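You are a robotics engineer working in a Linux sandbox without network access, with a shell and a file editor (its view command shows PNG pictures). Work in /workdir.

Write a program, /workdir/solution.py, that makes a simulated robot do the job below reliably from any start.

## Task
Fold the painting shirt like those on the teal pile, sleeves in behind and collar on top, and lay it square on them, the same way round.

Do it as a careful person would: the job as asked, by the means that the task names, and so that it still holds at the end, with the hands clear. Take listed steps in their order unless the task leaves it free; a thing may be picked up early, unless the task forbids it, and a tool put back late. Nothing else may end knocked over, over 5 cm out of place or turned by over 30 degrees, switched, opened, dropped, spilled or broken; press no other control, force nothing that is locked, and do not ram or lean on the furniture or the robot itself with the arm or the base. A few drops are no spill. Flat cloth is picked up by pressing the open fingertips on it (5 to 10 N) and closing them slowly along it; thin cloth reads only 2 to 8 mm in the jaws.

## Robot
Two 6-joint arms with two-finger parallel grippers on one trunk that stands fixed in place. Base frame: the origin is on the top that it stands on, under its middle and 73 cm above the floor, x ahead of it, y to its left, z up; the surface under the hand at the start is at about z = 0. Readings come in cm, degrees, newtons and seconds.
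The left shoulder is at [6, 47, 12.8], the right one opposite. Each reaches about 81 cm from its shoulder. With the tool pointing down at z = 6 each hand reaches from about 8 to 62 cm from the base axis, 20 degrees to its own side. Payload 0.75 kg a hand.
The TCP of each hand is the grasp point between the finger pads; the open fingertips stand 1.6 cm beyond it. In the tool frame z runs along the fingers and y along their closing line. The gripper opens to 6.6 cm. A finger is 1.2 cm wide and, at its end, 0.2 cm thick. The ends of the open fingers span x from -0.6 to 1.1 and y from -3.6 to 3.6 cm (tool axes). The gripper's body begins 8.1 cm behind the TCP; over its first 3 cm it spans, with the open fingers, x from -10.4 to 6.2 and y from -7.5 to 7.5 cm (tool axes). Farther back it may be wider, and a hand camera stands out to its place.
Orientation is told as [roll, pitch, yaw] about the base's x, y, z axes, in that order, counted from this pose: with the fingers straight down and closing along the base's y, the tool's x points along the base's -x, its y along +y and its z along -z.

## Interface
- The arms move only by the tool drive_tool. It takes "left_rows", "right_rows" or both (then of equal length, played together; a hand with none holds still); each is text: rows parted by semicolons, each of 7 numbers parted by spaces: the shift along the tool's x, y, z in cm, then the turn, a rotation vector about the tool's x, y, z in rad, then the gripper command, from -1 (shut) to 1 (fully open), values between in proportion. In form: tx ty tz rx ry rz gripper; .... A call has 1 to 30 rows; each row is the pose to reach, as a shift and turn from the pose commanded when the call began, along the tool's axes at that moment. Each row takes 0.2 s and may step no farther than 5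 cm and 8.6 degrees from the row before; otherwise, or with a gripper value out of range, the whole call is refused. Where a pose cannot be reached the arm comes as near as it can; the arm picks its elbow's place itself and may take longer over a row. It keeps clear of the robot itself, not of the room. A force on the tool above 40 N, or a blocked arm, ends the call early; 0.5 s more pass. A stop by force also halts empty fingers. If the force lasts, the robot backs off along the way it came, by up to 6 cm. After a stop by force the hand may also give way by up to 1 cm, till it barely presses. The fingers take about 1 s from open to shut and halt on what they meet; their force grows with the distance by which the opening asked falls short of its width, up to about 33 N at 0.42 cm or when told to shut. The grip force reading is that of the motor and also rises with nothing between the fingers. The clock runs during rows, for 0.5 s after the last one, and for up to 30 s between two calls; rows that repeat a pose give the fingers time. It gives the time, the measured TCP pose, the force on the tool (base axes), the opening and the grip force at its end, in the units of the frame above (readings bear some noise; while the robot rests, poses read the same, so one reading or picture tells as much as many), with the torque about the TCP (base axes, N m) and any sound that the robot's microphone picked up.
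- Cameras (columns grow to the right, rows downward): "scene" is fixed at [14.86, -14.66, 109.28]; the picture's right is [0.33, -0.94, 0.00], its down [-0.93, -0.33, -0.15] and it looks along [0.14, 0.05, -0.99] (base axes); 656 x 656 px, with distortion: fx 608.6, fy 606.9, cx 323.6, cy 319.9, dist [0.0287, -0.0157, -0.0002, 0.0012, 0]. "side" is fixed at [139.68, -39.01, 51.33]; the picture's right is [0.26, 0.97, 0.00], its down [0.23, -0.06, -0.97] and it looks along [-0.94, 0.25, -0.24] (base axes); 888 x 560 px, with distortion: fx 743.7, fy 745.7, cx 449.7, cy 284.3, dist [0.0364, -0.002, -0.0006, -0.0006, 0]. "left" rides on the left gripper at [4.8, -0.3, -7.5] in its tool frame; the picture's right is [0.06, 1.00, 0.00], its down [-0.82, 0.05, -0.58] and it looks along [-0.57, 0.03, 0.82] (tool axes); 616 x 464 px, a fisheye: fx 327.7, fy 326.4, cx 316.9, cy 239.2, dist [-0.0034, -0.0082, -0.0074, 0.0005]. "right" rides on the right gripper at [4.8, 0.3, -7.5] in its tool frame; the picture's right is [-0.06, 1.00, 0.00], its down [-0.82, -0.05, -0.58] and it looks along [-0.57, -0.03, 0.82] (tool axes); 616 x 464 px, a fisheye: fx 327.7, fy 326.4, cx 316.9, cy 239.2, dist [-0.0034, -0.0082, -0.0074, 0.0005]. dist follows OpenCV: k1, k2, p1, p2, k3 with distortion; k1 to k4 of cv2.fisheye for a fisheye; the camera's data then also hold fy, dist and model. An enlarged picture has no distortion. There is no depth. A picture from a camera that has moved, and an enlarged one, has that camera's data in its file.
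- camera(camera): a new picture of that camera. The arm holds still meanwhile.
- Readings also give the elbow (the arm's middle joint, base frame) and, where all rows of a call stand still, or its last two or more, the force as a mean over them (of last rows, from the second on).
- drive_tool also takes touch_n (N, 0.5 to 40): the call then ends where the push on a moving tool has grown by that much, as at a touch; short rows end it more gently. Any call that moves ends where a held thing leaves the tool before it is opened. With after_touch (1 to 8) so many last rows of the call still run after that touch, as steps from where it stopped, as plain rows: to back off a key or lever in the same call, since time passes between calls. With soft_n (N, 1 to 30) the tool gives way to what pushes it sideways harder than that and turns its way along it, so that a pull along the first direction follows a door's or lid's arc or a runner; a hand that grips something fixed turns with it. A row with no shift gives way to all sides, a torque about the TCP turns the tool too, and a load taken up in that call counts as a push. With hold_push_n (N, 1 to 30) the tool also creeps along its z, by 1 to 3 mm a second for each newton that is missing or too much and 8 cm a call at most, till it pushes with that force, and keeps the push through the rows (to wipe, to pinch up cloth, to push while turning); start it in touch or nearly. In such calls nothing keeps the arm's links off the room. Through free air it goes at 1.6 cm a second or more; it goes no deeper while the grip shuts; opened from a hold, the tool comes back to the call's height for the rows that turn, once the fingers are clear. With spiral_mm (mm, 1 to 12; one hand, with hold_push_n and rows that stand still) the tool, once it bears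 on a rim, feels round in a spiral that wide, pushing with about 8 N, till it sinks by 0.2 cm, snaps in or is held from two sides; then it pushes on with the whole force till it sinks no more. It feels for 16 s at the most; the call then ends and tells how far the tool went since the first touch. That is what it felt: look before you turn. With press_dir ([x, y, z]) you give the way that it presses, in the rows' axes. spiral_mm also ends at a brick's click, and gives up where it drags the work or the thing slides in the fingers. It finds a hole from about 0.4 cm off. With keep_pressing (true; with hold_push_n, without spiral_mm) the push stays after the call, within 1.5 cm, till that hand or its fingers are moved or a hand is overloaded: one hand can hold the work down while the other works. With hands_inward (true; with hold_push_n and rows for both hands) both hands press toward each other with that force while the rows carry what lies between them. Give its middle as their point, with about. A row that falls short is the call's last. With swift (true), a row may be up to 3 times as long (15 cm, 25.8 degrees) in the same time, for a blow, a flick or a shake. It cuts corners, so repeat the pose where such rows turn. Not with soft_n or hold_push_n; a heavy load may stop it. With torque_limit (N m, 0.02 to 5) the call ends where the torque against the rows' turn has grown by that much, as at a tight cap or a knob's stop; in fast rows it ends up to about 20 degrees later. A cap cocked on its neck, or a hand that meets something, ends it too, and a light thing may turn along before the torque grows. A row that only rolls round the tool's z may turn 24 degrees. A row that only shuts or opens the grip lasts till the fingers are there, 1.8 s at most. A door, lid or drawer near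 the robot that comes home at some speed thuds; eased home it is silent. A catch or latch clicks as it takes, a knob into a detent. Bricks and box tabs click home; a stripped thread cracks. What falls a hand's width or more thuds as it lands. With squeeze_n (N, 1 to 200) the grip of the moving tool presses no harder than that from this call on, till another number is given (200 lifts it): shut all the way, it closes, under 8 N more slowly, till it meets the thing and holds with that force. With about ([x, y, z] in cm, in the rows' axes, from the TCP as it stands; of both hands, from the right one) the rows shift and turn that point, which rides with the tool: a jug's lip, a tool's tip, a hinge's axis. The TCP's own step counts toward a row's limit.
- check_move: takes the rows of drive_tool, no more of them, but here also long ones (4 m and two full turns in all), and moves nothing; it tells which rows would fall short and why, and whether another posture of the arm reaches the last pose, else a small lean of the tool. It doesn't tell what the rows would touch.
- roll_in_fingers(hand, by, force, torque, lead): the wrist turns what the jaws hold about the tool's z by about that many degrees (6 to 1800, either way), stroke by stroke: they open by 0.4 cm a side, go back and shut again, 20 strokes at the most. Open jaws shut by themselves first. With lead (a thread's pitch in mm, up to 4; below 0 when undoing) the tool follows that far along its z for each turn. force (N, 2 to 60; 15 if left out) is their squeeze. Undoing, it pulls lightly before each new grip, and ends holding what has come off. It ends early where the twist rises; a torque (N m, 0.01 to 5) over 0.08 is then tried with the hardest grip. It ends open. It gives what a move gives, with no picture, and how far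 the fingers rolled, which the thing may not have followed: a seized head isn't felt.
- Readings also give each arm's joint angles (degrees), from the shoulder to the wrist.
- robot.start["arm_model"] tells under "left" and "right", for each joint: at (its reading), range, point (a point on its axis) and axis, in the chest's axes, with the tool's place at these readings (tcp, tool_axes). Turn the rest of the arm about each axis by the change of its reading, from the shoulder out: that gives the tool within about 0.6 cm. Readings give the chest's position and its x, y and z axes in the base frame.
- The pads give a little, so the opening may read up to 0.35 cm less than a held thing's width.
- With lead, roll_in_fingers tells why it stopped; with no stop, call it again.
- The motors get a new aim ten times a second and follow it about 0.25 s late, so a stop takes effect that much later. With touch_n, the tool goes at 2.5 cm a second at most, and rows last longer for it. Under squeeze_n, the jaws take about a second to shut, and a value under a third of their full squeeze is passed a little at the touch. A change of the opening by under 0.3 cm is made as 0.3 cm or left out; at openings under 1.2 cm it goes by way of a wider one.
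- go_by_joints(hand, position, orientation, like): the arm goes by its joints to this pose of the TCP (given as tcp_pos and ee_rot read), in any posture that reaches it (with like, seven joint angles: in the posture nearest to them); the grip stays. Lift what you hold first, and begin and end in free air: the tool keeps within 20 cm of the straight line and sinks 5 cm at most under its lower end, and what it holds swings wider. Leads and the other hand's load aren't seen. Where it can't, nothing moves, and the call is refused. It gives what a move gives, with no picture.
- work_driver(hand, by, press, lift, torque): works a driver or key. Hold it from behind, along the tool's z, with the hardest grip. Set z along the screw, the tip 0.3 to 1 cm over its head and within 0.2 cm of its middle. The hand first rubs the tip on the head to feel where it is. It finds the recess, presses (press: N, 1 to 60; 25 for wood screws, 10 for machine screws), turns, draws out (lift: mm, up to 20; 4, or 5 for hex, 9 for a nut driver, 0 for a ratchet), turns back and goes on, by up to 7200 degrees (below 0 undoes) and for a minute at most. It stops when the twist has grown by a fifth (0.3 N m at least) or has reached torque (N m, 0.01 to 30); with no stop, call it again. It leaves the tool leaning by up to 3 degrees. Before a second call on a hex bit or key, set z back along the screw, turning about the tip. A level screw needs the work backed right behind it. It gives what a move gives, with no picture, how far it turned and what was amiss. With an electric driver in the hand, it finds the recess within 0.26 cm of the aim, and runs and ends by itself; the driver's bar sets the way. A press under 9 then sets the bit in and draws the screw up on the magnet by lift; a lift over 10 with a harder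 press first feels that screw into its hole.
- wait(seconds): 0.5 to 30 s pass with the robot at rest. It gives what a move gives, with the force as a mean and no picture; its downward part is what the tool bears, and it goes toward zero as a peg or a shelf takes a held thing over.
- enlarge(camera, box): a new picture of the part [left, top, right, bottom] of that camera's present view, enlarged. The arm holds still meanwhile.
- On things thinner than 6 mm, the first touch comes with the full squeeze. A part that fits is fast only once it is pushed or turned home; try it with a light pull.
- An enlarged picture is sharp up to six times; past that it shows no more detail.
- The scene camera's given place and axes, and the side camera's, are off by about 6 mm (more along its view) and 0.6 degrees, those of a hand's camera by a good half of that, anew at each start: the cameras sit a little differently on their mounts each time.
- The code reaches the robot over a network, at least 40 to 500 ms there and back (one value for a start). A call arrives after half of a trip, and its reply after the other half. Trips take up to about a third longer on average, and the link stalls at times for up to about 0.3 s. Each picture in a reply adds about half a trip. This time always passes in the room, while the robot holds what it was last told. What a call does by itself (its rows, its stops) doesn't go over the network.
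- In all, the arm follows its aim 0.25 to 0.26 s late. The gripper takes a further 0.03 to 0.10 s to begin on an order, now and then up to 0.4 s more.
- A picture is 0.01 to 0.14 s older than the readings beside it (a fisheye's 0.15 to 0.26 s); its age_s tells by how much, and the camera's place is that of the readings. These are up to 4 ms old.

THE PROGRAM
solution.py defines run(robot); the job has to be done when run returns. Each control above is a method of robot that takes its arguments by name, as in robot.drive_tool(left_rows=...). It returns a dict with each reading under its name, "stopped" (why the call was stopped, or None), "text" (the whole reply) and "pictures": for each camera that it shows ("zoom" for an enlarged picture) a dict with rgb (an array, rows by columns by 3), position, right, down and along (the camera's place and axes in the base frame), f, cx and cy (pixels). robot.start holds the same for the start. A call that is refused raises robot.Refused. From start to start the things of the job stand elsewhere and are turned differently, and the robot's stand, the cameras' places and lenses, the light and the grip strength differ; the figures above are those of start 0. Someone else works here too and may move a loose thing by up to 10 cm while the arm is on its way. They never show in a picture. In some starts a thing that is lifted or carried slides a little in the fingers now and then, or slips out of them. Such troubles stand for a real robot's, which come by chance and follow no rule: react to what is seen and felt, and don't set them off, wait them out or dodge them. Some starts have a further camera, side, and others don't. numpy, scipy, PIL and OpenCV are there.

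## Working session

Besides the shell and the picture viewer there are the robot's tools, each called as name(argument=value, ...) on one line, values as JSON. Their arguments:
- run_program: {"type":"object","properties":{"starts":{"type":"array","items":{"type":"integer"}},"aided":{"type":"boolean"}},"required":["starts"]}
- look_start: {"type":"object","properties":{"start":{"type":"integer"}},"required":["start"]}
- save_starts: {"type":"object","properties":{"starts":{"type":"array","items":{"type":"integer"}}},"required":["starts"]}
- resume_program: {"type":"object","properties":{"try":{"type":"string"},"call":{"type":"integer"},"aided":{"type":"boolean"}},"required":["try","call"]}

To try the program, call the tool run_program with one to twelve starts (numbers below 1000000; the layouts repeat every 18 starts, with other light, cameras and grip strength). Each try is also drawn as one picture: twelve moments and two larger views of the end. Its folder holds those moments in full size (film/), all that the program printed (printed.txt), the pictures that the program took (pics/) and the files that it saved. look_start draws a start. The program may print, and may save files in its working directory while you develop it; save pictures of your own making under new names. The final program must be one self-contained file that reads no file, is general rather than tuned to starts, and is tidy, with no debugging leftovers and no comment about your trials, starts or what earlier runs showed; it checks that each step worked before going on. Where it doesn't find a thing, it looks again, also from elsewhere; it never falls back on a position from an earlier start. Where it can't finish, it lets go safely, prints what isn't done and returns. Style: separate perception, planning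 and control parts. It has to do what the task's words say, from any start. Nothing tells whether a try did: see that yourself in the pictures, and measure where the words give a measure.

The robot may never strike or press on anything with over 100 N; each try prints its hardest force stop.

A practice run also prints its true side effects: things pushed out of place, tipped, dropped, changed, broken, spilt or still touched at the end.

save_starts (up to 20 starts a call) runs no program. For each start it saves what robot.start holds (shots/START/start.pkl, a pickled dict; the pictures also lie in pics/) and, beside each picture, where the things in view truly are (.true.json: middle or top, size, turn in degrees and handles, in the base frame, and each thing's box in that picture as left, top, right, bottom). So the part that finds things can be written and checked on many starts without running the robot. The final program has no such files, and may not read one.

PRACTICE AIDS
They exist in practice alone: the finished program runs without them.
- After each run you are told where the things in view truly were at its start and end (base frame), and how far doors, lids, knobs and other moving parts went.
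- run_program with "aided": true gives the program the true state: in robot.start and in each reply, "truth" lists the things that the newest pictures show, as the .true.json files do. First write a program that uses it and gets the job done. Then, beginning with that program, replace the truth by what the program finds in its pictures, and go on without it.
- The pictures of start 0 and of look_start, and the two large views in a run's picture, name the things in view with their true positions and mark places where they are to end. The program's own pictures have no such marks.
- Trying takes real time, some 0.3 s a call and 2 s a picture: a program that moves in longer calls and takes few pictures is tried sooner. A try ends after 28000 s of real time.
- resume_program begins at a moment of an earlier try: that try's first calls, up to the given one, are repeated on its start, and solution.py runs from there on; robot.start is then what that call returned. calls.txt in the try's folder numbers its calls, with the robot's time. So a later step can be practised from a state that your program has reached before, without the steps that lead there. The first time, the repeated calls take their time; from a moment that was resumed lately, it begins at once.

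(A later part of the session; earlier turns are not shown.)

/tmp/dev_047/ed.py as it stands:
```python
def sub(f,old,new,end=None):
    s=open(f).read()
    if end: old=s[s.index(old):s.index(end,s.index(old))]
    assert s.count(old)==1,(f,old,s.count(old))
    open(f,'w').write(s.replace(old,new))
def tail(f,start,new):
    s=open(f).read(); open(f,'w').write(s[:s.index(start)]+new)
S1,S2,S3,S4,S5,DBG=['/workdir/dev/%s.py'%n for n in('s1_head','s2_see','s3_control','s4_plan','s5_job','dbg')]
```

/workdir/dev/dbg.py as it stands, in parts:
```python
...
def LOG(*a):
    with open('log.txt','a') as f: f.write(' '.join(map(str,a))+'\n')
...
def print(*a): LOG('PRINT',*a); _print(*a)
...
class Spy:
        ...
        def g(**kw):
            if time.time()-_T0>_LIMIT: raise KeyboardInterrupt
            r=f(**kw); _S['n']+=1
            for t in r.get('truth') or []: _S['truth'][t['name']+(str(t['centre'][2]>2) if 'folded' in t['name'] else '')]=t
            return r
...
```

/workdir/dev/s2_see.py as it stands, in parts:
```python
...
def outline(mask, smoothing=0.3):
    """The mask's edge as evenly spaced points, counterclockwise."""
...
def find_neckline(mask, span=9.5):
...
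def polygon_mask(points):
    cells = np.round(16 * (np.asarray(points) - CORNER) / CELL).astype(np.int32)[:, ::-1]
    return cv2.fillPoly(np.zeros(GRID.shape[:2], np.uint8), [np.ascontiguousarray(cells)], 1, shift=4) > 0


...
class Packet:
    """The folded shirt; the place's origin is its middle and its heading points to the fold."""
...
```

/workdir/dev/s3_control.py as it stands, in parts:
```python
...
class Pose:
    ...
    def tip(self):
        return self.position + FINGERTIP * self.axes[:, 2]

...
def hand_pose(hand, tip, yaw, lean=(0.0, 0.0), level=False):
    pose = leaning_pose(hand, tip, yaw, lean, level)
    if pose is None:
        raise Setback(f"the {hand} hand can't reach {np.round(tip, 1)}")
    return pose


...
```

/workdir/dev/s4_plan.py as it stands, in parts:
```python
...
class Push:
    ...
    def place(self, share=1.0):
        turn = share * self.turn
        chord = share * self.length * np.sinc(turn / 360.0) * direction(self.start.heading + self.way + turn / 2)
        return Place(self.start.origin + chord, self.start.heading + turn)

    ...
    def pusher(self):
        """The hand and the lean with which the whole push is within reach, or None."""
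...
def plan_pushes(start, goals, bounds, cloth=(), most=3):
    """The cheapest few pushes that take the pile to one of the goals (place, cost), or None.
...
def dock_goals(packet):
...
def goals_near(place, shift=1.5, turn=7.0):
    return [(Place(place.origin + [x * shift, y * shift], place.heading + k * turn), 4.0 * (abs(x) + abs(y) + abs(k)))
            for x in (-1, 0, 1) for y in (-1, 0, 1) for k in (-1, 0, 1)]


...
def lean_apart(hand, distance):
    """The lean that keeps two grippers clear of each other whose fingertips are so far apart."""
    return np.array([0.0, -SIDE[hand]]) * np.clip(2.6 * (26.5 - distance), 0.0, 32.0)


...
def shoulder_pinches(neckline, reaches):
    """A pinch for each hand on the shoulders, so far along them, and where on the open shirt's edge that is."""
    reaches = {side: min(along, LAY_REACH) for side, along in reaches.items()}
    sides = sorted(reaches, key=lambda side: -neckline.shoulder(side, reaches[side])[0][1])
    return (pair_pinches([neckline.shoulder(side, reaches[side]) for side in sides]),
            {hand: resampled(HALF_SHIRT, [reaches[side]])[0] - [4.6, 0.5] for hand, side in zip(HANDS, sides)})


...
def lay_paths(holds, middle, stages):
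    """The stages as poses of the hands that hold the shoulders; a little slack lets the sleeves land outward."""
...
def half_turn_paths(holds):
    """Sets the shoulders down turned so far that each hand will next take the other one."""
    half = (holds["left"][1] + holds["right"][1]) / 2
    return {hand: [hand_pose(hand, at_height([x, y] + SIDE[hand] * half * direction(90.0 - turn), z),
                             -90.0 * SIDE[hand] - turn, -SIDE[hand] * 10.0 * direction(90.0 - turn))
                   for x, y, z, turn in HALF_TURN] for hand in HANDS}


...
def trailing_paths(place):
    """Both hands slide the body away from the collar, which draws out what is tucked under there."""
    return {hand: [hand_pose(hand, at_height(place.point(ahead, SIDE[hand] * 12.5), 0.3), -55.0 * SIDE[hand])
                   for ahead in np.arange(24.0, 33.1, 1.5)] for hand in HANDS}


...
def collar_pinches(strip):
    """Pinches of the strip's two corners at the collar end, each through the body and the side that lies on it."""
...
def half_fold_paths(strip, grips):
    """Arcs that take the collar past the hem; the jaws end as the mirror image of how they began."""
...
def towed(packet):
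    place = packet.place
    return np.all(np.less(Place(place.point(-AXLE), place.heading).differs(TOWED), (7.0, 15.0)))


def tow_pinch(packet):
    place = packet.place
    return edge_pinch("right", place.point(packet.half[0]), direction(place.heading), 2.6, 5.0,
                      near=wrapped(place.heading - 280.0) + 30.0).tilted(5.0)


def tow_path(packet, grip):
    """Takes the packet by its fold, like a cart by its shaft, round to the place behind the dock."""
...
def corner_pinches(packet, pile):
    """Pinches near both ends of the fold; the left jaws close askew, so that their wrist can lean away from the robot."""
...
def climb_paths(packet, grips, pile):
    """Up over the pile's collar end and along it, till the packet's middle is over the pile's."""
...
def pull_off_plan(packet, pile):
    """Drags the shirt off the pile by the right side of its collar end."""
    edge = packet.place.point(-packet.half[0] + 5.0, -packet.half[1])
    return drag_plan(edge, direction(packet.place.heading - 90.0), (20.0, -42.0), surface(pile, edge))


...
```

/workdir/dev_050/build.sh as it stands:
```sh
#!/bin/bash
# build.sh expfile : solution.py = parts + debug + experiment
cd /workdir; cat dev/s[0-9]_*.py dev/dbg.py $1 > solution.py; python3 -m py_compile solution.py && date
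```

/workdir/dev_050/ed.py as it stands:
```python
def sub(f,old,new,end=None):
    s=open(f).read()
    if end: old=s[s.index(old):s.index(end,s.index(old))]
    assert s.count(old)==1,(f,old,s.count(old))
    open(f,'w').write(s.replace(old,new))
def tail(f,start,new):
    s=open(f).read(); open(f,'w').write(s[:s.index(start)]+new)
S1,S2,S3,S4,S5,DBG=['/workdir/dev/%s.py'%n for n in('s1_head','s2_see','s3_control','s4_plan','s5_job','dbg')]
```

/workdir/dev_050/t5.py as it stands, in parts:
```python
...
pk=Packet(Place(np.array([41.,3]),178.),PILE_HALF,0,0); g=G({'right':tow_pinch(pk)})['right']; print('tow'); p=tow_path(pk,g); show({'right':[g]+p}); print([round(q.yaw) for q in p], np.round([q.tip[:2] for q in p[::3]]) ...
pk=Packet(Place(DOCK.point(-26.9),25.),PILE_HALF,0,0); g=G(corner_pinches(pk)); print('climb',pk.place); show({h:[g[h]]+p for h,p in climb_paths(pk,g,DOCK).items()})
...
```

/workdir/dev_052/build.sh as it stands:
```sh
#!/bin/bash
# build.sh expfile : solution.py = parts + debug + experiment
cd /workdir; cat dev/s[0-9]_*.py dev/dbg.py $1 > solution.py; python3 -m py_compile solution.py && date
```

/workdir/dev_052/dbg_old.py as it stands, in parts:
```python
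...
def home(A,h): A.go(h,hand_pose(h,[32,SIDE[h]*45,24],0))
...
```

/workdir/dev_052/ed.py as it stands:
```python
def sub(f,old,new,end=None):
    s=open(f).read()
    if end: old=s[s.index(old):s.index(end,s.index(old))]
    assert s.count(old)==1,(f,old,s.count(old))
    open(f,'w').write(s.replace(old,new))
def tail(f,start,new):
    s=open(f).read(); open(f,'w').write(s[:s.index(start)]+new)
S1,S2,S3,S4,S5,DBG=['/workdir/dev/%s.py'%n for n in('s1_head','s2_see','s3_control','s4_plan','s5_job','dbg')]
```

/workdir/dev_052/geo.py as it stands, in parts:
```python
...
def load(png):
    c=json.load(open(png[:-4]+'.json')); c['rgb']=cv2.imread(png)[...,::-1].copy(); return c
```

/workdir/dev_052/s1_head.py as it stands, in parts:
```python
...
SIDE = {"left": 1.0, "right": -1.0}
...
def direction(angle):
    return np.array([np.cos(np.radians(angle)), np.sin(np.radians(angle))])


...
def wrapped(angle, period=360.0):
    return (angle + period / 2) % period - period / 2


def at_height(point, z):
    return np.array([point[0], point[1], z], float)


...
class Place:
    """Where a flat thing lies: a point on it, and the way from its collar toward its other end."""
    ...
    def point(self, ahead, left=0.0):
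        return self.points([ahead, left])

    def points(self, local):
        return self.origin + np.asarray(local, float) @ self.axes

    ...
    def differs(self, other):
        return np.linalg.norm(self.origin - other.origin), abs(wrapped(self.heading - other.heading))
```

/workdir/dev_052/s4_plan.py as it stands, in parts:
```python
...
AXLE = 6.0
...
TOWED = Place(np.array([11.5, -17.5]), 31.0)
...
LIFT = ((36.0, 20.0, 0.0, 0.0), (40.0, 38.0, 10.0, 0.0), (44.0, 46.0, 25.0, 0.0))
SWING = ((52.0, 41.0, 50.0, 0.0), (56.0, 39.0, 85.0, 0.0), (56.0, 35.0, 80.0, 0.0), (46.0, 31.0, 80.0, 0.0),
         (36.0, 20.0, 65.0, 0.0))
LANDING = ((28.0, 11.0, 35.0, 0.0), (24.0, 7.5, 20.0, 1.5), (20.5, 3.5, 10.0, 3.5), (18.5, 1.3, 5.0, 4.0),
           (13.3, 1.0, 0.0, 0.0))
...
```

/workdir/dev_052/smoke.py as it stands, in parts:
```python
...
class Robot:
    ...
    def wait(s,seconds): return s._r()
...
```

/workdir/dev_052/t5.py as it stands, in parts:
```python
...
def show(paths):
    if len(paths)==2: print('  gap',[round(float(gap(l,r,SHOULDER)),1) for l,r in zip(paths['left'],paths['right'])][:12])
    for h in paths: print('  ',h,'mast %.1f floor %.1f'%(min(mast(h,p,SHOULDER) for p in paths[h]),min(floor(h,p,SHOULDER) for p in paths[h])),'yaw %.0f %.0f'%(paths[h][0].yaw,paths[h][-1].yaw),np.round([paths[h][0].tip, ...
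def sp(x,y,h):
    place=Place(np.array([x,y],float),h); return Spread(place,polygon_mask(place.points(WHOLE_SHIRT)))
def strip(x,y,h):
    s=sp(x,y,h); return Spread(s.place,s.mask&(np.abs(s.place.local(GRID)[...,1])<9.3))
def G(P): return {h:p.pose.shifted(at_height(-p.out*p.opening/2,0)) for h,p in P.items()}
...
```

```bash
cd /workdir/dev; python3 - <<'EOF'
from ed import *
f='/workdir/dev/t5.py'
tail(f,"if __name__=='__main__':",'''if __name__=='__main__':
  for along in (8,10,12.5,14,15.5):
    lib.LAY_REACH=along; s=sp(6,0,0); n=find_neckline(s.mask); P,holds=shoulder_pinches(n,{1:17,-1:17}); print('lay',along,holds)
    show({h:[P[h].pose]+p for h,p in lay_paths(holds,0,LIFT+SWING+LANDING).items()})
    if along in (8,14): print('halfturn'); show({h:lay_paths(holds,0,LIFT)[h][-1:]+p for h,p in half_turn_paths(holds).items()})
  print('trail'); show(trailing_paths(sp(6,0,0).place))
  s=strip(6,2,1); P=collar_pinches(s); print('half'); show({h:[P[h].pose]+p for h,p in half_fold_paths(s,G(P)).items()})
  H=np.array([11.,9.3]); pk=Packet(Place(np.array([42.,2]),181.),H,0,0); g=G({'right':tow_pinch(pk)})['right']; print('tow'); p,out=tow_path(pk,g); show({'right':[g]+p}); print([round(q.yaw) for q in p], np.round([q.tip[:2] for q in p[::3]]).tolist())
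  import json
  def S(r): return r and ' | '.join('%s w%d s%d l%.0f t%.0f c%.1f'%(p.pusher()[0][0]+str(int(p.pusher()[1])),wrapped(p.way-p.slant),p.slant,p.length,p.turn,p.contact) for p in r)+str(np.round([*r[-1].place().origin,r[-1].place().heading]))
  for s in range(18):
    rng=np.random.default_rng(s); hd=28+rng.uniform(-12,12); pk=Packet(Place(TOWED.origin+rng.uniform(-3,3,2)+[0,1]+6*direction(hd),hd),H,0,0)
    cloth=outline(polygon_mask(pk.place.points(H*[[1,1],[1,-1],[-1,-1],[-1,1]])))[::4]
    T=sum([[v for v in (lambda d: d if isinstance(d,list) else [x for y in d.values() if isinstance(y,list) for x in y])(json.load(open(f'/workdir/shots/{s}/pics/000_{c}.true.json'))) if isinstance(v,dict)] for c in ('scene','side','left')],[])
    t=[t for t in T if 'folded' in t['name']][0]; home=Place(np.array(t['centre'][:2]),wrapped(t['yaw']-90)); b=np.maximum([41.5,42],home.origin+1.5)
    t0=time.time(); r=plan_pushes(home,dock_goals(pk),b,cloth); t1=time.time(); dock=r[-1].place() if r else None; r2=dock and plan_pushes(dock,goals_near(home),b)
    print(s,np.round([*home.origin,home.heading]),np.round([*pk.place.origin,hd]),S(r),'%.1f'%(t1-t0),' <<>> ',S(r2),'%.1f'%(time.time()-t1))
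    if s<3 and dock:
        P=corner_pinches(pk,dock); g=G(P); show({h:[P[h].pose,g[h]]+p for h,p in climb_paths(pk,g,dock).items()})
        on=Packet(Place(dock.point(-2.5,1),dock.heading),H,0,0); P=corner_pinches(on,dock); g=G(P); show({h:[P[h].pose,g[h]]+p for h,p in climb_paths(on,g,dock).items()})
        h,p,path=pull_off_plan(on,dock); show({h:[p.pose]+path})
''')
EOF
python3 t5.py 2>&1 | cut -c1-220
```

```text
lay 8 {'left': array([-3.44382831,  6.80360519]), 'right': array([-3.44382831,  6.80360519])}
  gap [12.2, 7.0, 10.7, 11.4, 5.1, 2.6, 3.0, 3.0, 4.3, 6.2, 6.7, 6.9]
   left mast 7.4 floor 1.5 yaw -110 -90 [[8.0, 7.0, 0.0], [10.0, 7.0, 1.0]] lean [47, 32, 42, 62, 63, 91, 86, 86, 72, 46, 38, 34, 32, 34]
   right mast 5.2 floor 1.9 yaw 110 90 [[8.0, -7.0, 0.0], [10.0, -7.0, 1.0]] lean [45, 32, 42, 62, 63, 91, 86, 86, 72, 46, 38, 34, 32, 34]
halfturn
  gap [11.4, 11.2, 3.9, -0.9, -1.3]
   left mast 23.9 floor 8.4 yaw -90 165 [[44.0, 7.0, 46.0], [38.0, -5.0, 2.0]] lean [62, 49, 31, 9, 16]
   right mast 5.6 floor 8.4 yaw 90 -15 [[44.0, -7.0, 46.0], [24.0, -1.0, 2.0]] lean [62, 48, 47, 12, 10]
lay 10 {'left': array([-2.82565617,  8.70567333]), 'right': array([-2.82565617,  8.70567333])}
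  gap [14.9, 6.8, 12.3, 14.0, 7.0, 3.5, 3.9, 3.9, 4.8, 6.2, 6.8, 7.2]
   left mast 8.8 floor 3.1 yaw -108 -90 [[8.0, 9.0, 0.0], [10.0, 9.0, 1.0]] lean [38, 24, 39, 58, 61, 88, 83, 83, 69, 41, 33, 31, 30, 27]
   right mast 5.9 floor 2.8 yaw 107 90 [[8.0, -9.0, 0.0], [10.0, -9.0, 1.0]] lean [40, 24, 39, 58, 61, 88, 83, 83, 69, 41, 33, 31, 30, 27]
lay 12.5 {'left': array([-2.05294099, 11.0832585 ]), 'right': array([-2.05294099, 11.0832585 ])}
  gap [17.0, 5.9, 12.0, 14.8, 8.3, 4.4, 4.5, 4.5, 4.9, 5.6, 6.2, 7.1]
   left mast 8.8 floor 3.9 yaw -107 -90 [[9.0, 12.0, 0.0], [11.0, 11.0, 1.0]] lean [33, 11, 35, 56, 59, 86, 81, 81, 66, 35, 27, 30, 30, 14]
   right mast 6.7 floor 3.9 yaw 107 90 [[9.0, -11.0, 0.0], [11.0, -11.0, 1.0]] lean [33, 11, 35, 56, 59, 86, 81, 81, 66, 35, 27, 30, 30, 14]
lay 14 {'left': array([-1.58931188, 12.5098096 ]), 'right': array([-1.58931188, 12.5098096 ])}
  gap [18.3, 5.6, 12.3, 13.2, 7.4, 5.1, 5.1, 5.1, 5.3, 5.5, 5.8, 6.6]
   left mast 9.2 floor 4.7 yaw -108 -90 [[9.0, 13.0, 0.0], [12.0, 13.0, 1.0]] lean [27, 4, 33, 56, 61, 85, 80, 80, 65, 33, 23, 25, 25, 10]
   right mast 7.4 floor 4.1 yaw 108 90 [[9.0, -13.0, 0.0], [12.0, -13.0, 1.0]] lean [32, 4, 33, 56, 61, 85, 80, 80, 65, 33, 23, 25, 25, 10]
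halfturn
  gap [13.2, 17.6, 7.2, 3.0, 3.1]
   left mast 26.7 floor 7.3 yaw -90 165 [[44.0, 13.0, 46.0], [43.0, -6.0, 2.0]] lean [56, 48, 40, 15, 24]
   right mast 4.4 floor 9.1 yaw 90 -15 [[44.0, -13.0, 46.0], [19.0, 0.0, 2.0]] lean [56, 40, 48, 11, 3]
lay 15.5 {'left': array([-1.08398859, 13.92096869]), 'right': array([-1.08398859, 13.92096869])}
  gap [17.5, 6.8, 14.3, 13.6, 8.9, 6.8, 6.8, 6.8, 6.8, 6.8, 5.5, 6.1]
   left mast 9.6 floor 5.6 yaw -111 -90 [[10.0, 14.0, 0.0], [12.0, 14.0, 1.0]] lean [22, 0, 32, 56, 60, 85, 80, 80, 65, 35, 21, 18, 18, 6]
   right mast 6.8 floor 5.6 yaw 112 90 [[10.0, -14.0, 0.0], [12.0, -14.0, 1.0]] lean [22, 0, 32, 56, 60, 85, 80, 80, 65, 35, 21, 18, 18, 6]
trail
  gap [7.0, 7.0, 7.0, 7.0, 7.0, 7.0, 7.0]
   left mast 21.8 floor 8.1 yaw -55 -55 [[30.0, 12.0, 0.0], [39.0, 12.0, 0.0]] lean [0, 0, 0, 0, 0, 0, 0]
   right mast 20.4 floor 8.1 yaw 55 55 [[30.0, -12.0, 0.0], [39.0, -12.0, 0.0]] lean [0, 0, 0, 0, 0, 0, 0]
half
  gap [10.8, 5.5, 5.4, 5.4, 5.5, 5.6, 5.8, 5.9, 6.1]
   left mast 8.3 floor 3.6 yaw -114 -64 [[8.0, 10.0, 0.0], [50.0, 9.0, 2.0]] lean [35, 30, 30, 30, 30, 30, 30, 30, 30]
   right mast 3.4 floor 2.8 yaw 116 66 [[8.0, -5.0, 0.0], [51.0, -4.0, 2.0]] lean [39, 30, 30, 30, 30, 30, 30, 30, 30]
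tow
   right mast 6.1 floor 7.1 yaw -89 132 [[34.0, 2.0, 0.0], [23.0, -8.0, 2.0]] lean [5, 2, 2, 0, 0, 0, 0, 0, 26, 23, 20, 19, 17, 13, 6, 0, 0, 0, 0, 0, 0, 0, 0, 0, 0, 0, 0]
[-89, -86, -80, -72, -63, -55, -46, -46, -36, -26, -16, -6, 3, 13, 23, 33, 43, 53, 63, 73, 83, 92, 102, 112, 122, 132] [[34.0, 2.0], [18.0, -3.0], [22.0, -8.0], [6.0, -30.0], [13.0, -32.0], [20.0, -30.0], [25.0, -24.0], 
0 [34. 48. 14.] [ 16. -16.  31.] l20 w-90 s-13 l50 t13 c1.9[40. -1. 27.] 0.0  <<>>  r28 w90 s0 l27 t-32 c1.5 | l20 w90 s-2 l23 t19 c-0.7[34. 48. 14.] 0.3
  gap [7.5, 8.2, 8.2, 5.9, 5.9, 5.9, 6.3, 6.1]
   left mast 6.7 floor 5.0 yaw -78 -82 [[22.0, -5.0, 0.0], [45.0, 10.0, 6.0]] lean [26, 26, 26, 20, 20, 20, 20, 20]
   right mast 24.8 floor 3.7 yaw -59 -63 [[28.0, -16.0, 0.0], [51.0, -2.0, 6.0]] lean [28, 28, 28, 20, 20, 20, 24, 28]
  gap [10.7, 11.4, 11.4, 5.8]
   left mast 31.6 floor 9.2 yaw -78 -78 [[44.0, 9.0, 4.0], [45.0, 10.0, 6.0]] lean [26, 26, 26, 20]
   right mast 28.2 floor 3.5 yaw -63 -63 [[50.0, -2.0, 4.0], [51.0, -2.0, 6.0]] lean [48, 48, 48, 28]
   right mast 21.1 floor 7.1 yaw 27 -29 [[36.0, -12.0, 4.0], [20.0, -42.0, 1.0]] lean [0, 0, 0, 14, 22]
1 [31. 48. -8.] [ 20. -16.  28.] None 4.4  <<>>  None 0.0
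2 [ 31.  43. -12.] [ 16. -12.  22.] l20 w-90 s5 l42 t42 c-2.2[41.  3. 30.] 0.0  <<>>  r20 w90 s0 l15 t-18 c1.5 | l6 w90 s10 l27 t-24 c-0.6[ 31.  43. -12.] 0.4
  gap [7.5, 8.0, 8.0, 5.0, 5.0, 5.5, 6.2, 7.2]
   left mast 9.3 floor 5.0 yaw -78 -70 [[24.0, -2.0, 0.0], [46.0, 15.0, 6.0]] lean [26, 26, 26, 20, 20, 20, 20, 20]
   right mast 24.4 floor 3.4 yaw -68 -60 [[29.0, -14.0, 0.0], [53.0, 3.0, 6.0]] lean [29, 29, 29, 20, 20, 24, 31, 41]
Traceback (most recent call last):
  File "/workdir/dev/t5.py", line 30, in <module>
    on=Packet(Place(dock.point(-2.5,1),dock.heading),H,0,0); P=corner_pinches(on,dock); g=G(P); show({h:[P[h].pose,g[h]]+p for h,p in climb_paths(on,g,dock).items()})
                                                               ~~~~~~~~~~~~~~^^^^^^^^^
  File "<string>", line 1508, in corner_pinches
  File "<string>", line 1252, in edge_pinch
  File "<string>", line 773, in hand_pose
lib.Setback: the right hand can't reach [49.3  1.5  4.2]
```

```bash
cd /workdir/dev; python3 - <<'EOF'
from ed import *
sub(S4,'''    return {hand: [hand_pose(hand, at_height([x, y] + SIDE[hand] * half * direction(90.0 - turn), z),
                             -90.0 * SIDE[hand] - turn, -SIDE[hand] * 10.0 * direction(90.0 - turn))''','''    lean = max(np.linalg.norm(lean_apart("left", 2.0 * half)), 10.0)
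    return {hand: [hand_pose(hand, at_height([x, y] + SIDE[hand] * half * direction(90.0 - turn), z),
                             -90.0 * SIDE[hand] - turn, -SIDE[hand] * lean * direction(90.0 - turn))''')
sub(S4,'''    return np.all(np.less(Place(place.point(-AXLE), place.heading).differs(TOWED), (7.0, 15.0)))''',
'''    return np.all(np.less(Place(place.point(-AXLE), place.heading).differs(TOWED), (7.0, 15.0))) and dock_goals(packet)''')
sub('t5.py',"P=corner_pinches(on,dock); g=G(P); show({h:[P[h].pose,g[h]]+p for h,p in climb_paths(on,g,dock).items()})","pass")
EOF
python3 t5.py 2>&1 | cut -c1-200 | grep -A3 "halfturn\|^[0-9]" | grep -v "^--" | grep -v "mast"
cat > exp.py <<'EOF'
def experiment(robot):
    LOG('T0',time.time())
    for _ in range(6): robot.wait(seconds=3)
    LOG('T1',time.time())
EOF
cd /workdir; dev/build.sh dev/exp.py
```

```text
halfturn
  gap [11.4, 11.4, 6.9, 2.2, 1.2]
halfturn
  gap [13.2, 17.6, 7.2, 3.0, 3.1]
0 [34. 48. 14.] [ 16. -16.  31.] l20 w-90 s-13 l50 t13 c1.9[40. -1. 27.] 0.0  <<>>  r28 w90 s0 l27 t-32 c1.5 | l20 w90 s-2 l23 t19 c-0.7[34. 48. 14.] 0.3
  gap [7.5, 8.2, 8.2, 5.9, 5.9, 5.9, 6.3, 6.1]
1 [31. 48. -8.] [ 20. -16.  28.] None 4.4  <<>>  None 0.0
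2 [ 31.  43. -12.] [ 16. -12.  22.] l20 w-90 s5 l42 t42 c-2.2[41.  3. 30.] 0.0  <<>>  r20 w90 s0 l15 t-18 c1.5 | l6 w90 s10 l27 t-24 c-0.6[ 31.  43. -12.] 0.4
  gap [7.5, 8.0, 8.0, 5.0, 5.0, 5.5, 6.2, 7.2]
3 [39. 35. -6.] [ 16. -13.  18.] None 30.2  <<>>  None 0.0
4 [31. 38. -2.] [ 17. -10.  39.] None 12.5  <<>>  None 0.0
5 [ 28.  35. -10.] [ 19. -13.  35.] None 11.2  <<>>  None 0.0
6 [41. 52.  9.] [ 16. -14.  29.] l20 w-90 s-16 l53 t16 c2.4[41. -1. 25.] 0.0  <<>>  r20 w90 s0 l17 t-41 c3.1 | l6 w90 s1 l36 t25 c-1.2[41. 52.  9.] 0.3
7 [32. 36. -8.] [ 20. -12.  31.] None 18.0  <<>>  None 0.0
8 [38. 41.  4.] [ 20. -15.  24.] None 16.0  <<>>  None 0.0
9 [ 39.  51. -24.] [ 16. -12.  37.] l20 w-90 s-5 l48 t57 c-0.7[38.  5. 33.] 0.0  <<>>  r20 w90 s0 l11 t-26 c3.1 | l6 w90 s1 l37 t-30 c0.8[ 39.  51. -24.] 0.4
10 [32. 46.  2.] [ 15. -11.  39.] l20 w-90 s-5 l41 t26 c0.1[39.  6. 28.] 0.0  <<>>  r28 w90 s0 l19 t-23 c1.5 | l20 w90 s0 l22 t-3 c0.2[33. 46.  2.] 0.4
11 [32. 39. 20.] [ 18. -14.  19.] None 13.8  <<>>  None 0.0
12 [ 34.  43. -25.] [ 20. -16.  22.] None 11.9  <<>>  None 0.0
13 [30. 40. -8.] [ 19. -11.  37.] None 10.8  <<>>  None 0.0
14 [35. 39. 14.] [ 16. -12.  36.] l20 w-90 s-15 l35 t18 c2.0[39.  5. 32.] 0.0  <<>>  r20 w90 s0 l17 t-41 c3.1 | l20 w90 s0 l18 t23 c-1.7[35. 39. 14.] 0.3
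15 [ 34.  38. -22.] [ 19. -14.  33.] None 18.7  <<>>  None 0.0
16 [31. 41.  4.] [ 17. -16.  30.] l20 w-90 s-4 l42 t26 c-0.1[40.  0. 30.] 0.0  <<>>  r20 w90 s0 l17 t-20 c1.5 | l6 w90 s1 l25 t-5 c0.0[31. 41.  4.] 0.4
17 [36. 46. -1.] [ 15. -13.  36.] l20 w-90 s-11 l41 t33 c0.9[39.  5. 32.] 0.0  <<>>  r20 w90 s0 l15 t-36 c3.1 | l20 w90 s0 l26 t3 c-0.3[36. 46. -1.] 0.4
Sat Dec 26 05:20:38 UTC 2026
```

```bash
cd /workdir; for d in runs/049_start* runs/050_start* runs/051_start* runs/052_start*; do [ -f $d/log.txt ] && awk -v d=$d '/^== turn_p/{f=1} /^== lay_on/{g=1} f&&/^PACKET/{print d, substr($0,1,60)} f&&/^pushes|^stack/{print "     ",substr($0,1,150)} /^== return/{f=0}' $d/log.txt; done | head -70
```

```text
runs/050_start0 PACKET [40.8,3.5,-177.8] [20.0,19.7] length 1.34 width 0.38 
runs/050_start0 PACKET [12.7,-12.8,10.6] [19.8,20.2] length 1.42 width 0.57 
      stack [34.0,47.7,15.0] true ['[33.0,46.5,11.0]', '[34.0,47.7,14.0]']
      pushes l28 w-90 s-7 l53 t-3 c1.4 ->[39.1,-5.5,11.6]
      stack [39.8,16.4,13.4] true ['[38.8,15.6,12.0]', '[39.9,16.5,12.0]']
      pushes l28 w-90 s-9 l21 t-2 c1.6 ->[41.0,-5.0,11.6]
      stack [42.9,-3.0,11.6] true ['[42.0,-3.8,11.0]', '[43.0,-3.0,11.0]']
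runs/050_start0 PACKET [12.7,-12.8,9.6] [19.9,20.1] length 1.38 width 0.53 s
runs/050_start1 PACKET [42.4,3.0,-178.6] [20.8,18.8] length 0.97 width 0.03 
runs/050_start1 PACKET [12.5,-14.2,11.5] [21.1,18.6] length 0.83 width 0.15 
      stack [31.8,48.1,-7.1] true ['[29.8,48.5,-11.0]', '[30.8,48.1,-8.0]']
      pushes l28 w-90 s2 l53 t24 c-0.9 ->[38.1,-4.3,16.5]
      stack [29.5,16.1,4.8] true ['[27.2,15.7,3.0]', '[28.3,16.2,3.0]']
      pushes l28 w-90 s8 l22 t12 c-2.1 ->[36.7,-4.8,16.5]
runs/050_start10 PACKET [40.9,3.6,-177.6] [17.7,20.4] length 2.37 width 0.68 
runs/050_start3 PACKET [41.5,3.3,176.9] [21.1,21.2] length 0.84 width 1.05 s
runs/050_start4 PACKET [41.2,4.4,178.3] [20.2,19.0] length 1.22 width 0.02 s
runs/050_start4 PACKET [12.4,-14.1,7.8] [20.5,18.9] length 1.09 width 0.00 s
      stack [31.2,37.8,-1.2] true ['[30.0,38.3,-5.0]', '[31.0,38.4,-2.0]']
      pushes l28 w-90 s3 l44 t14 c-1.1 ->[38.6,-5.8,12.8]
      stack [31.8,14.4,6.6] true ['[30.2,14.1,5.0]', '[31.5,14.7,5.0]']
      pushes l28 w-90 s4 l21 t6 c-1.2 ->[37.2,-6.2,12.8]
      stack [35.0,-5.6,13.3] true ['[33.4,-6.4,12.0]', '[34.6,-5.5,12.0]']
      pushes l28 w-90 s11 l10 t-11 c-0.6 ->[38.4,-15.0,2.8]
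      stack [36.3,-13.9,3.8] true ['[34.7,-14.3,3.0]', '[36.0,-13.9,3.0]']
      pushes r28 w90 s-14 l8 t9 c1.0 ->[37.2,-6.2,12.8]
      stack [35.6,-8.0,11.4] true ['[34.0,-8.6,10.0]', '[35.2,-7.8,10.0]']
runs/050_start4 PACKET [12.4,-14.1,8.7] [20.4,18.9] length 1.12 width 0.00 s
runs/050_start4 PACKET [11.1,-14.4,8.9] [20.0,19.2] length 1.31 width 0.13 s
runs/050_start4 PACKET [9.9,-14.6,9.2] [19.9,19.3] length 1.37 width 0.18 st
runs/050_start5 PACKET [42.0,2.4,173.9] [20.8,18.9] length 0.95 width 0.02 s
runs/050_start6 PACKET [41.5,3.2,179.5] [19.8,18.7] length 1.40 width 0.09 s
runs/050_start8 PACKET [41.2,3.3,177.3] [20.1,19.2] length 1.25 width 0.15 s
runs/050_start9 PACKET [41.9,3.8,174.5] [20.8,19.3] length 0.95 width 0.18 s
runs/052_start2 PACKET [42.1,3.4,-173.4] [19.4,16.8] flower [3.4,-0.0] lengt
runs/052_start2 PACKET [14.8,-14.3,26.8] [20.5,17.5] flower [4.7,-0.2] lengt
      stack [30.5,41.4,-10.7] true ['[30.0,43.3,-15.0]', '[31.0,43.1,-12.0]']
      pushes l20 w-90 s0 l43 t42 c-1.4 ->[38.4,0.3,30.8]
      stack [31.9,18.8,19.5] true ['[30.7,19.8,14.0]', '[32.0,20.1,18.0]']
      pushes l20 w-90 s-2 l19 t11 c-0.3 ->[39.3,0.8,30.8]
      stack [41.2,2.7,39.6] true ['[40.2,3.8,35.0]', '[41.2,3.8,38.0]']
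      pushes r20 w90 s0 l5 t-12 c3.1 ->[38.4,6.9,27.6] | l20 w-90 s-6 l6 t3 c0.4 ->[40.6,1.5,30.8]
      stack [40.0,5.0,26.2] true ['[38.9,5.9,24.0]', '[40.1,6.1,25.0]']
      pushes l20 w-90 s-14 l9 t-3 c3.0 ->[41.5,-3.5,22.8]
      stack [43.2,-2.3,28.7] true ['[42.0,-1.4,27.0]', '[43.2,-1.3,27.0]']
      pushes r20 w90 s4 l5 t2 c-1.3 ->[40.6,1.5,30.8]
      stack [41.9,-0.2,27.5] true ['[40.7,0.5,26.0]', '[41.9,0.7,26.0]']
runs/052_start2 PACKET [14.8,-14.3,26.8] [20.5,17.4] flower [4.7,-0.2] lengt
runs/052_start3 PACKET [42.9,3.6,-176.1] [20.4,17.6] flower [5.3,-0.2] lengt
runs/052_start3 PACKET [13.7,-11.3,20.3] [20.4,17.4] flower [6.3,-0.4] lengt
      stack [38.9,34.7,-5.9] true ['[38.3,35.2,-9.0]', '[39.3,34.9,-6.0]']
      pushes l20 w-90 s-5 l37 t26 c0.1 ->[39.7,-1.7,20.3]
      stack [38.9,19.5,16.7] true ['[38.2,19.4,12.0]', '[39.5,19.7,17.0]']
      pushes l20 w-90 s-14 l21 t4 c2.1 ->[40.6,-1.3,20.3]
      stack [42.6,0.7,30.2] true ['[42.3,1.5,26.0]', '[43.3,0.8,30.0]']
      pushes r28 w90 s13 l4 t-5 c-0.7 ->[39.9,3.8,25.3]
      stack [41.4,2.8,25.6] true ['[41.3,3.1,23.0]', '[42.1,3.0,25.0]']
runs/052_start3 PACKET [13.7,-11.3,20.2] [20.4,17.4] flower [6.3,-0.4] lengt
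runs/052_start4 PACKET [41.6,2.7,-174.2] [19.7,17.5] flower [5.0,-1.1] lengt
runs/052_start4 PACKET [14.4,-13.4,33.4] [20.2,18.0] flower [6.2,-1.1] lengt
      stack [31.2,37.8,-1.0] true ['[30.0,38.3,-5.0]', '[31.0,38.4,-2.0]']
      pushes l20 w-90 s-4 l37 t34 c-0.4 ->[38.2,2.3,33.4]
      stack [32.6,22.8,17.1] true ['[31.1,23.0,12.0]', '[32.4,23.2,16.0]']
      pushes l20 w-90 s-10 l21 t16 c0.7 ->[38.2,2.3,33.4]
      stack [39.6,3.5,39.2] true ['[38.1,4.1,33.0]', '[39.2,3.6,38.0]']
runs/052_start4 PACKET [14.4,-13.4,33.4] [20.2,18.0] flower [6.2,-1.1] lengt
runs/052_start9 PACKET [42.5,2.8,-178.1] [20.5,17.5] flower [4.6,-0.4] lengt
runs/052_start9 PACKET [15.3,-12.9,37.2] [20.7,17.5] flower [5.8,-0.4] lengt
      stack [39.2,50.3,-22.7] true ['[38.0,50.5,-27.0]', '[38.9,50.9,-24.0]']
      pushes l20 w-90 s-5 l50 t56 c-0.5 ->[38.8,2.0,33.2]
```

run_program(starts=[0], aided=true)

```text
start 0: the program ran to its end; ended at 23 s after 6 calls; force stops 0; side effects: none; picture: runs/053_start0/film.png
truly, at the start (base frame, cm): teal painting shirt middle [31.2, 23.9, 3.2], its own corners (two of the hem, then the upper outer ends) [[23.6, 21.7, 0.1], [30.5, 24.1, 0.1], [38.2, 15.3, 0.1], [24.2, 30.2, 0.1]], the middle of its top edge [39.9, 23.5, 0.5], 20% lying open; folded teal shirt middle [34.0, 47.7, 3.1], turned 104.0 degrees; folded teal shirt middle [33.0, 46.5, 1.0], turned 101.0 degrees
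truly, at the end (base frame, cm): teal painting shirt middle [31.2, 23.9, 3.2], its own corners (two of the hem, then the upper outer ends) [[23.6, 21.7, 0.1], [30.5, 24.1, 0.1], [38.2, 15.3, 0.1], [24.2, 30.2, 0.1]], the middle of its top edge [39.9, 23.5, 0.5], 20% lying open; folded teal shirt middle [34.0, 47.7, 3.1], turned 104.0 degrees; folded teal shirt middle [33.0, 46.5, 1.0], turned 101.0 degrees
```

run_program(starts=[1], aided=true)

```text
start 1: the program ran to its end; ended at 21 s after 6 calls; force stops 0; side effects: none; picture: runs/054_start1/film.png
truly, at the start (base frame, cm): teal painting shirt middle [30.0, 26.1, 3.2], its own corners (two of the hem, then the upper outer ends) [[22.1, 25.6, 0.1], [29.3, 26.5, 0.1], [35.0, 16.3, 0.1], [24.4, 33.8, 0.1]], the middle of its top edge [38.4, 23.9, 0.5], 20% lying open; folded teal shirt middle [30.8, 48.1, 3.1], turned 82.0 degrees; folded teal shirt middle [29.8, 48.5, 1.0], turned 79.0 degrees
truly, at the end (base frame, cm): teal painting shirt middle [30.0, 26.1, 3.2], its own corners (two of the hem, then the upper outer ends) [[22.1, 25.6, 0.1], [29.3, 26.5, 0.1], [35.0, 16.3, 0.1], [24.4, 33.8, 0.1]], the middle of its top edge [38.4, 23.9, 0.5], 20% lying open; folded teal shirt middle [30.8, 48.1, 3.1], turned 82.0 degrees; folded teal shirt middle [29.8, 48.5, 1.0], turned 79.0 degrees
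```

```bash
cd /workdir; cat runs/053_start0/log.txt runs/054_start1/log.txt
```

```text
T0 1798262525.0838482
T1 1798262540.7492564
END #6 real 16
T0 1798262580.3111897
T1 1798262592.6962805
END #6 real 12
```

```bash
cd /workdir; python3 - <<'EOF'
import cv2,glob,numpy as np
ims=[]
for s in (2,3,4,9):
    d=f'runs/052_start{s}'
    for pat,box in (('v*fold_in_half*',(26,58,-13,19)),('v*dock_pile*',(-2,30,-29,3))):
        fs=sorted(glob.glob(d+'/'+pat)); f=fs[-1] if 'half' in pat else fs[0]
        im=cv2.imread(f); H,W=im.shape[:2]; x0,x1,y0,y1=box
        im=im[int(H-(x1+8)*8):int(H-(x0+8)*8),int(W-(y1+50)*8):int(W-(y0+50)*8)]; ims.append(cv2.resize(im,None,fx=1.3,fy=1.3))
cv2.imwrite('dev/m1.png',np.vstack([np.hstack(ims[0::2]),np.hstack(ims[1::2])]))
EOF
for s in 2 3 4 9; do grep -A2 "^== turn_p" runs/052_start$s/log.txt | tail -2 | cut -c1-230;  grep "^STRIP" runs/052_start$s/log.txt | tail -1 | cut -c1-200; done
```

```text
look #125 area 311 true mid[41.9,4.8,1.4] corners[[49.8,6.4,-1.3],[50.0,3.4,-1.1],[42.7,5.9,0.5],[40.8,6.2,1.6]] neck[51.4,6.2,-1.2] top4.7 open0.24
box [42.1,3.4,-173.4] [19.4,16.8] out 0.3 ['[30.0,43.3,-15.0]', '[31.0,43.1,-12.0]']
STRIP [7.2,1.2,3.5] width 1.00 bulge 0.19 dent 0.15 length 0.33 [8.3,8.5,8.2,8.3,8.2,8.1,8.0] [8.4,8.4,8.3,8.4,8.3,8.1,7.9]
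look #182 area 351 true mid[43.2,3.4,1.3] corners[[53.0,5.6,1.1],[53.3,1.9,1.2],[44.6,8.1,0.9],[45.2,-1.9,1.5]] neck[53.0,4.4,1.2] top3.9 open0.25
box [42.9,3.6,-176.1] [20.3,17.6] out 0.4 ['[38.3,35.2,-9.0]', '[39.3,34.9,-6.0]']
STRIP [6.6,0.7,4.2] width 0.86 bulge 0.33 dent 0.20 length 0.37 [9.0,8.9,8.5,8.5,8.6,8.2,8.0] [9.0,8.8,8.8,8.5,8.4,8.3,7.8]
look #205 area 341 true mid[40.9,2.5,1.3] corners[[50.5,3.2,1.6],[50.6,0.7,1.0],[41.3,5.3,1.3],[43.8,-2.3,1.3]] neck[47.4,3.1,1.9] top4.4 open0.25
box [41.6,2.7,-174.2] [19.7,17.5] out 0.3 ['[30.0,38.3,-5.0]', '[31.0,38.4,-2.0]']
STRIP [6.5,1.1,2.6] width 0.66 bulge 0.15 dent 0.34 length 0.03 [8.7,8.8,8.7,9.0,8.7,8.4,7.6] [8.5,9.0,8.7,8.8,8.8,8.3,8.3]
look #165 area 347 true mid[41.7,2.9,1.3] corners[[51.1,3.7,1.2],[51.1,1.1,1.1],[40.4,4.9,1.3],[45.0,-1.8,1.3]] neck[50.3,3.4,1.5] top4.1 open0.25
box [42.4,2.8,-178.1] [20.5,17.5] out 0.5 ['[38.0,50.5,-27.0]', '[38.9,50.9,-24.0]']
STRIP [6.5,2.4,0.8] width 0.86 bulge 0.28 dent 0.20 length 0.23 [8.9,8.8,8.5,8.4,8.6,8.3,7.9] [9.0,8.9,8.5,8.5,8.4,8.5,8.1]
```

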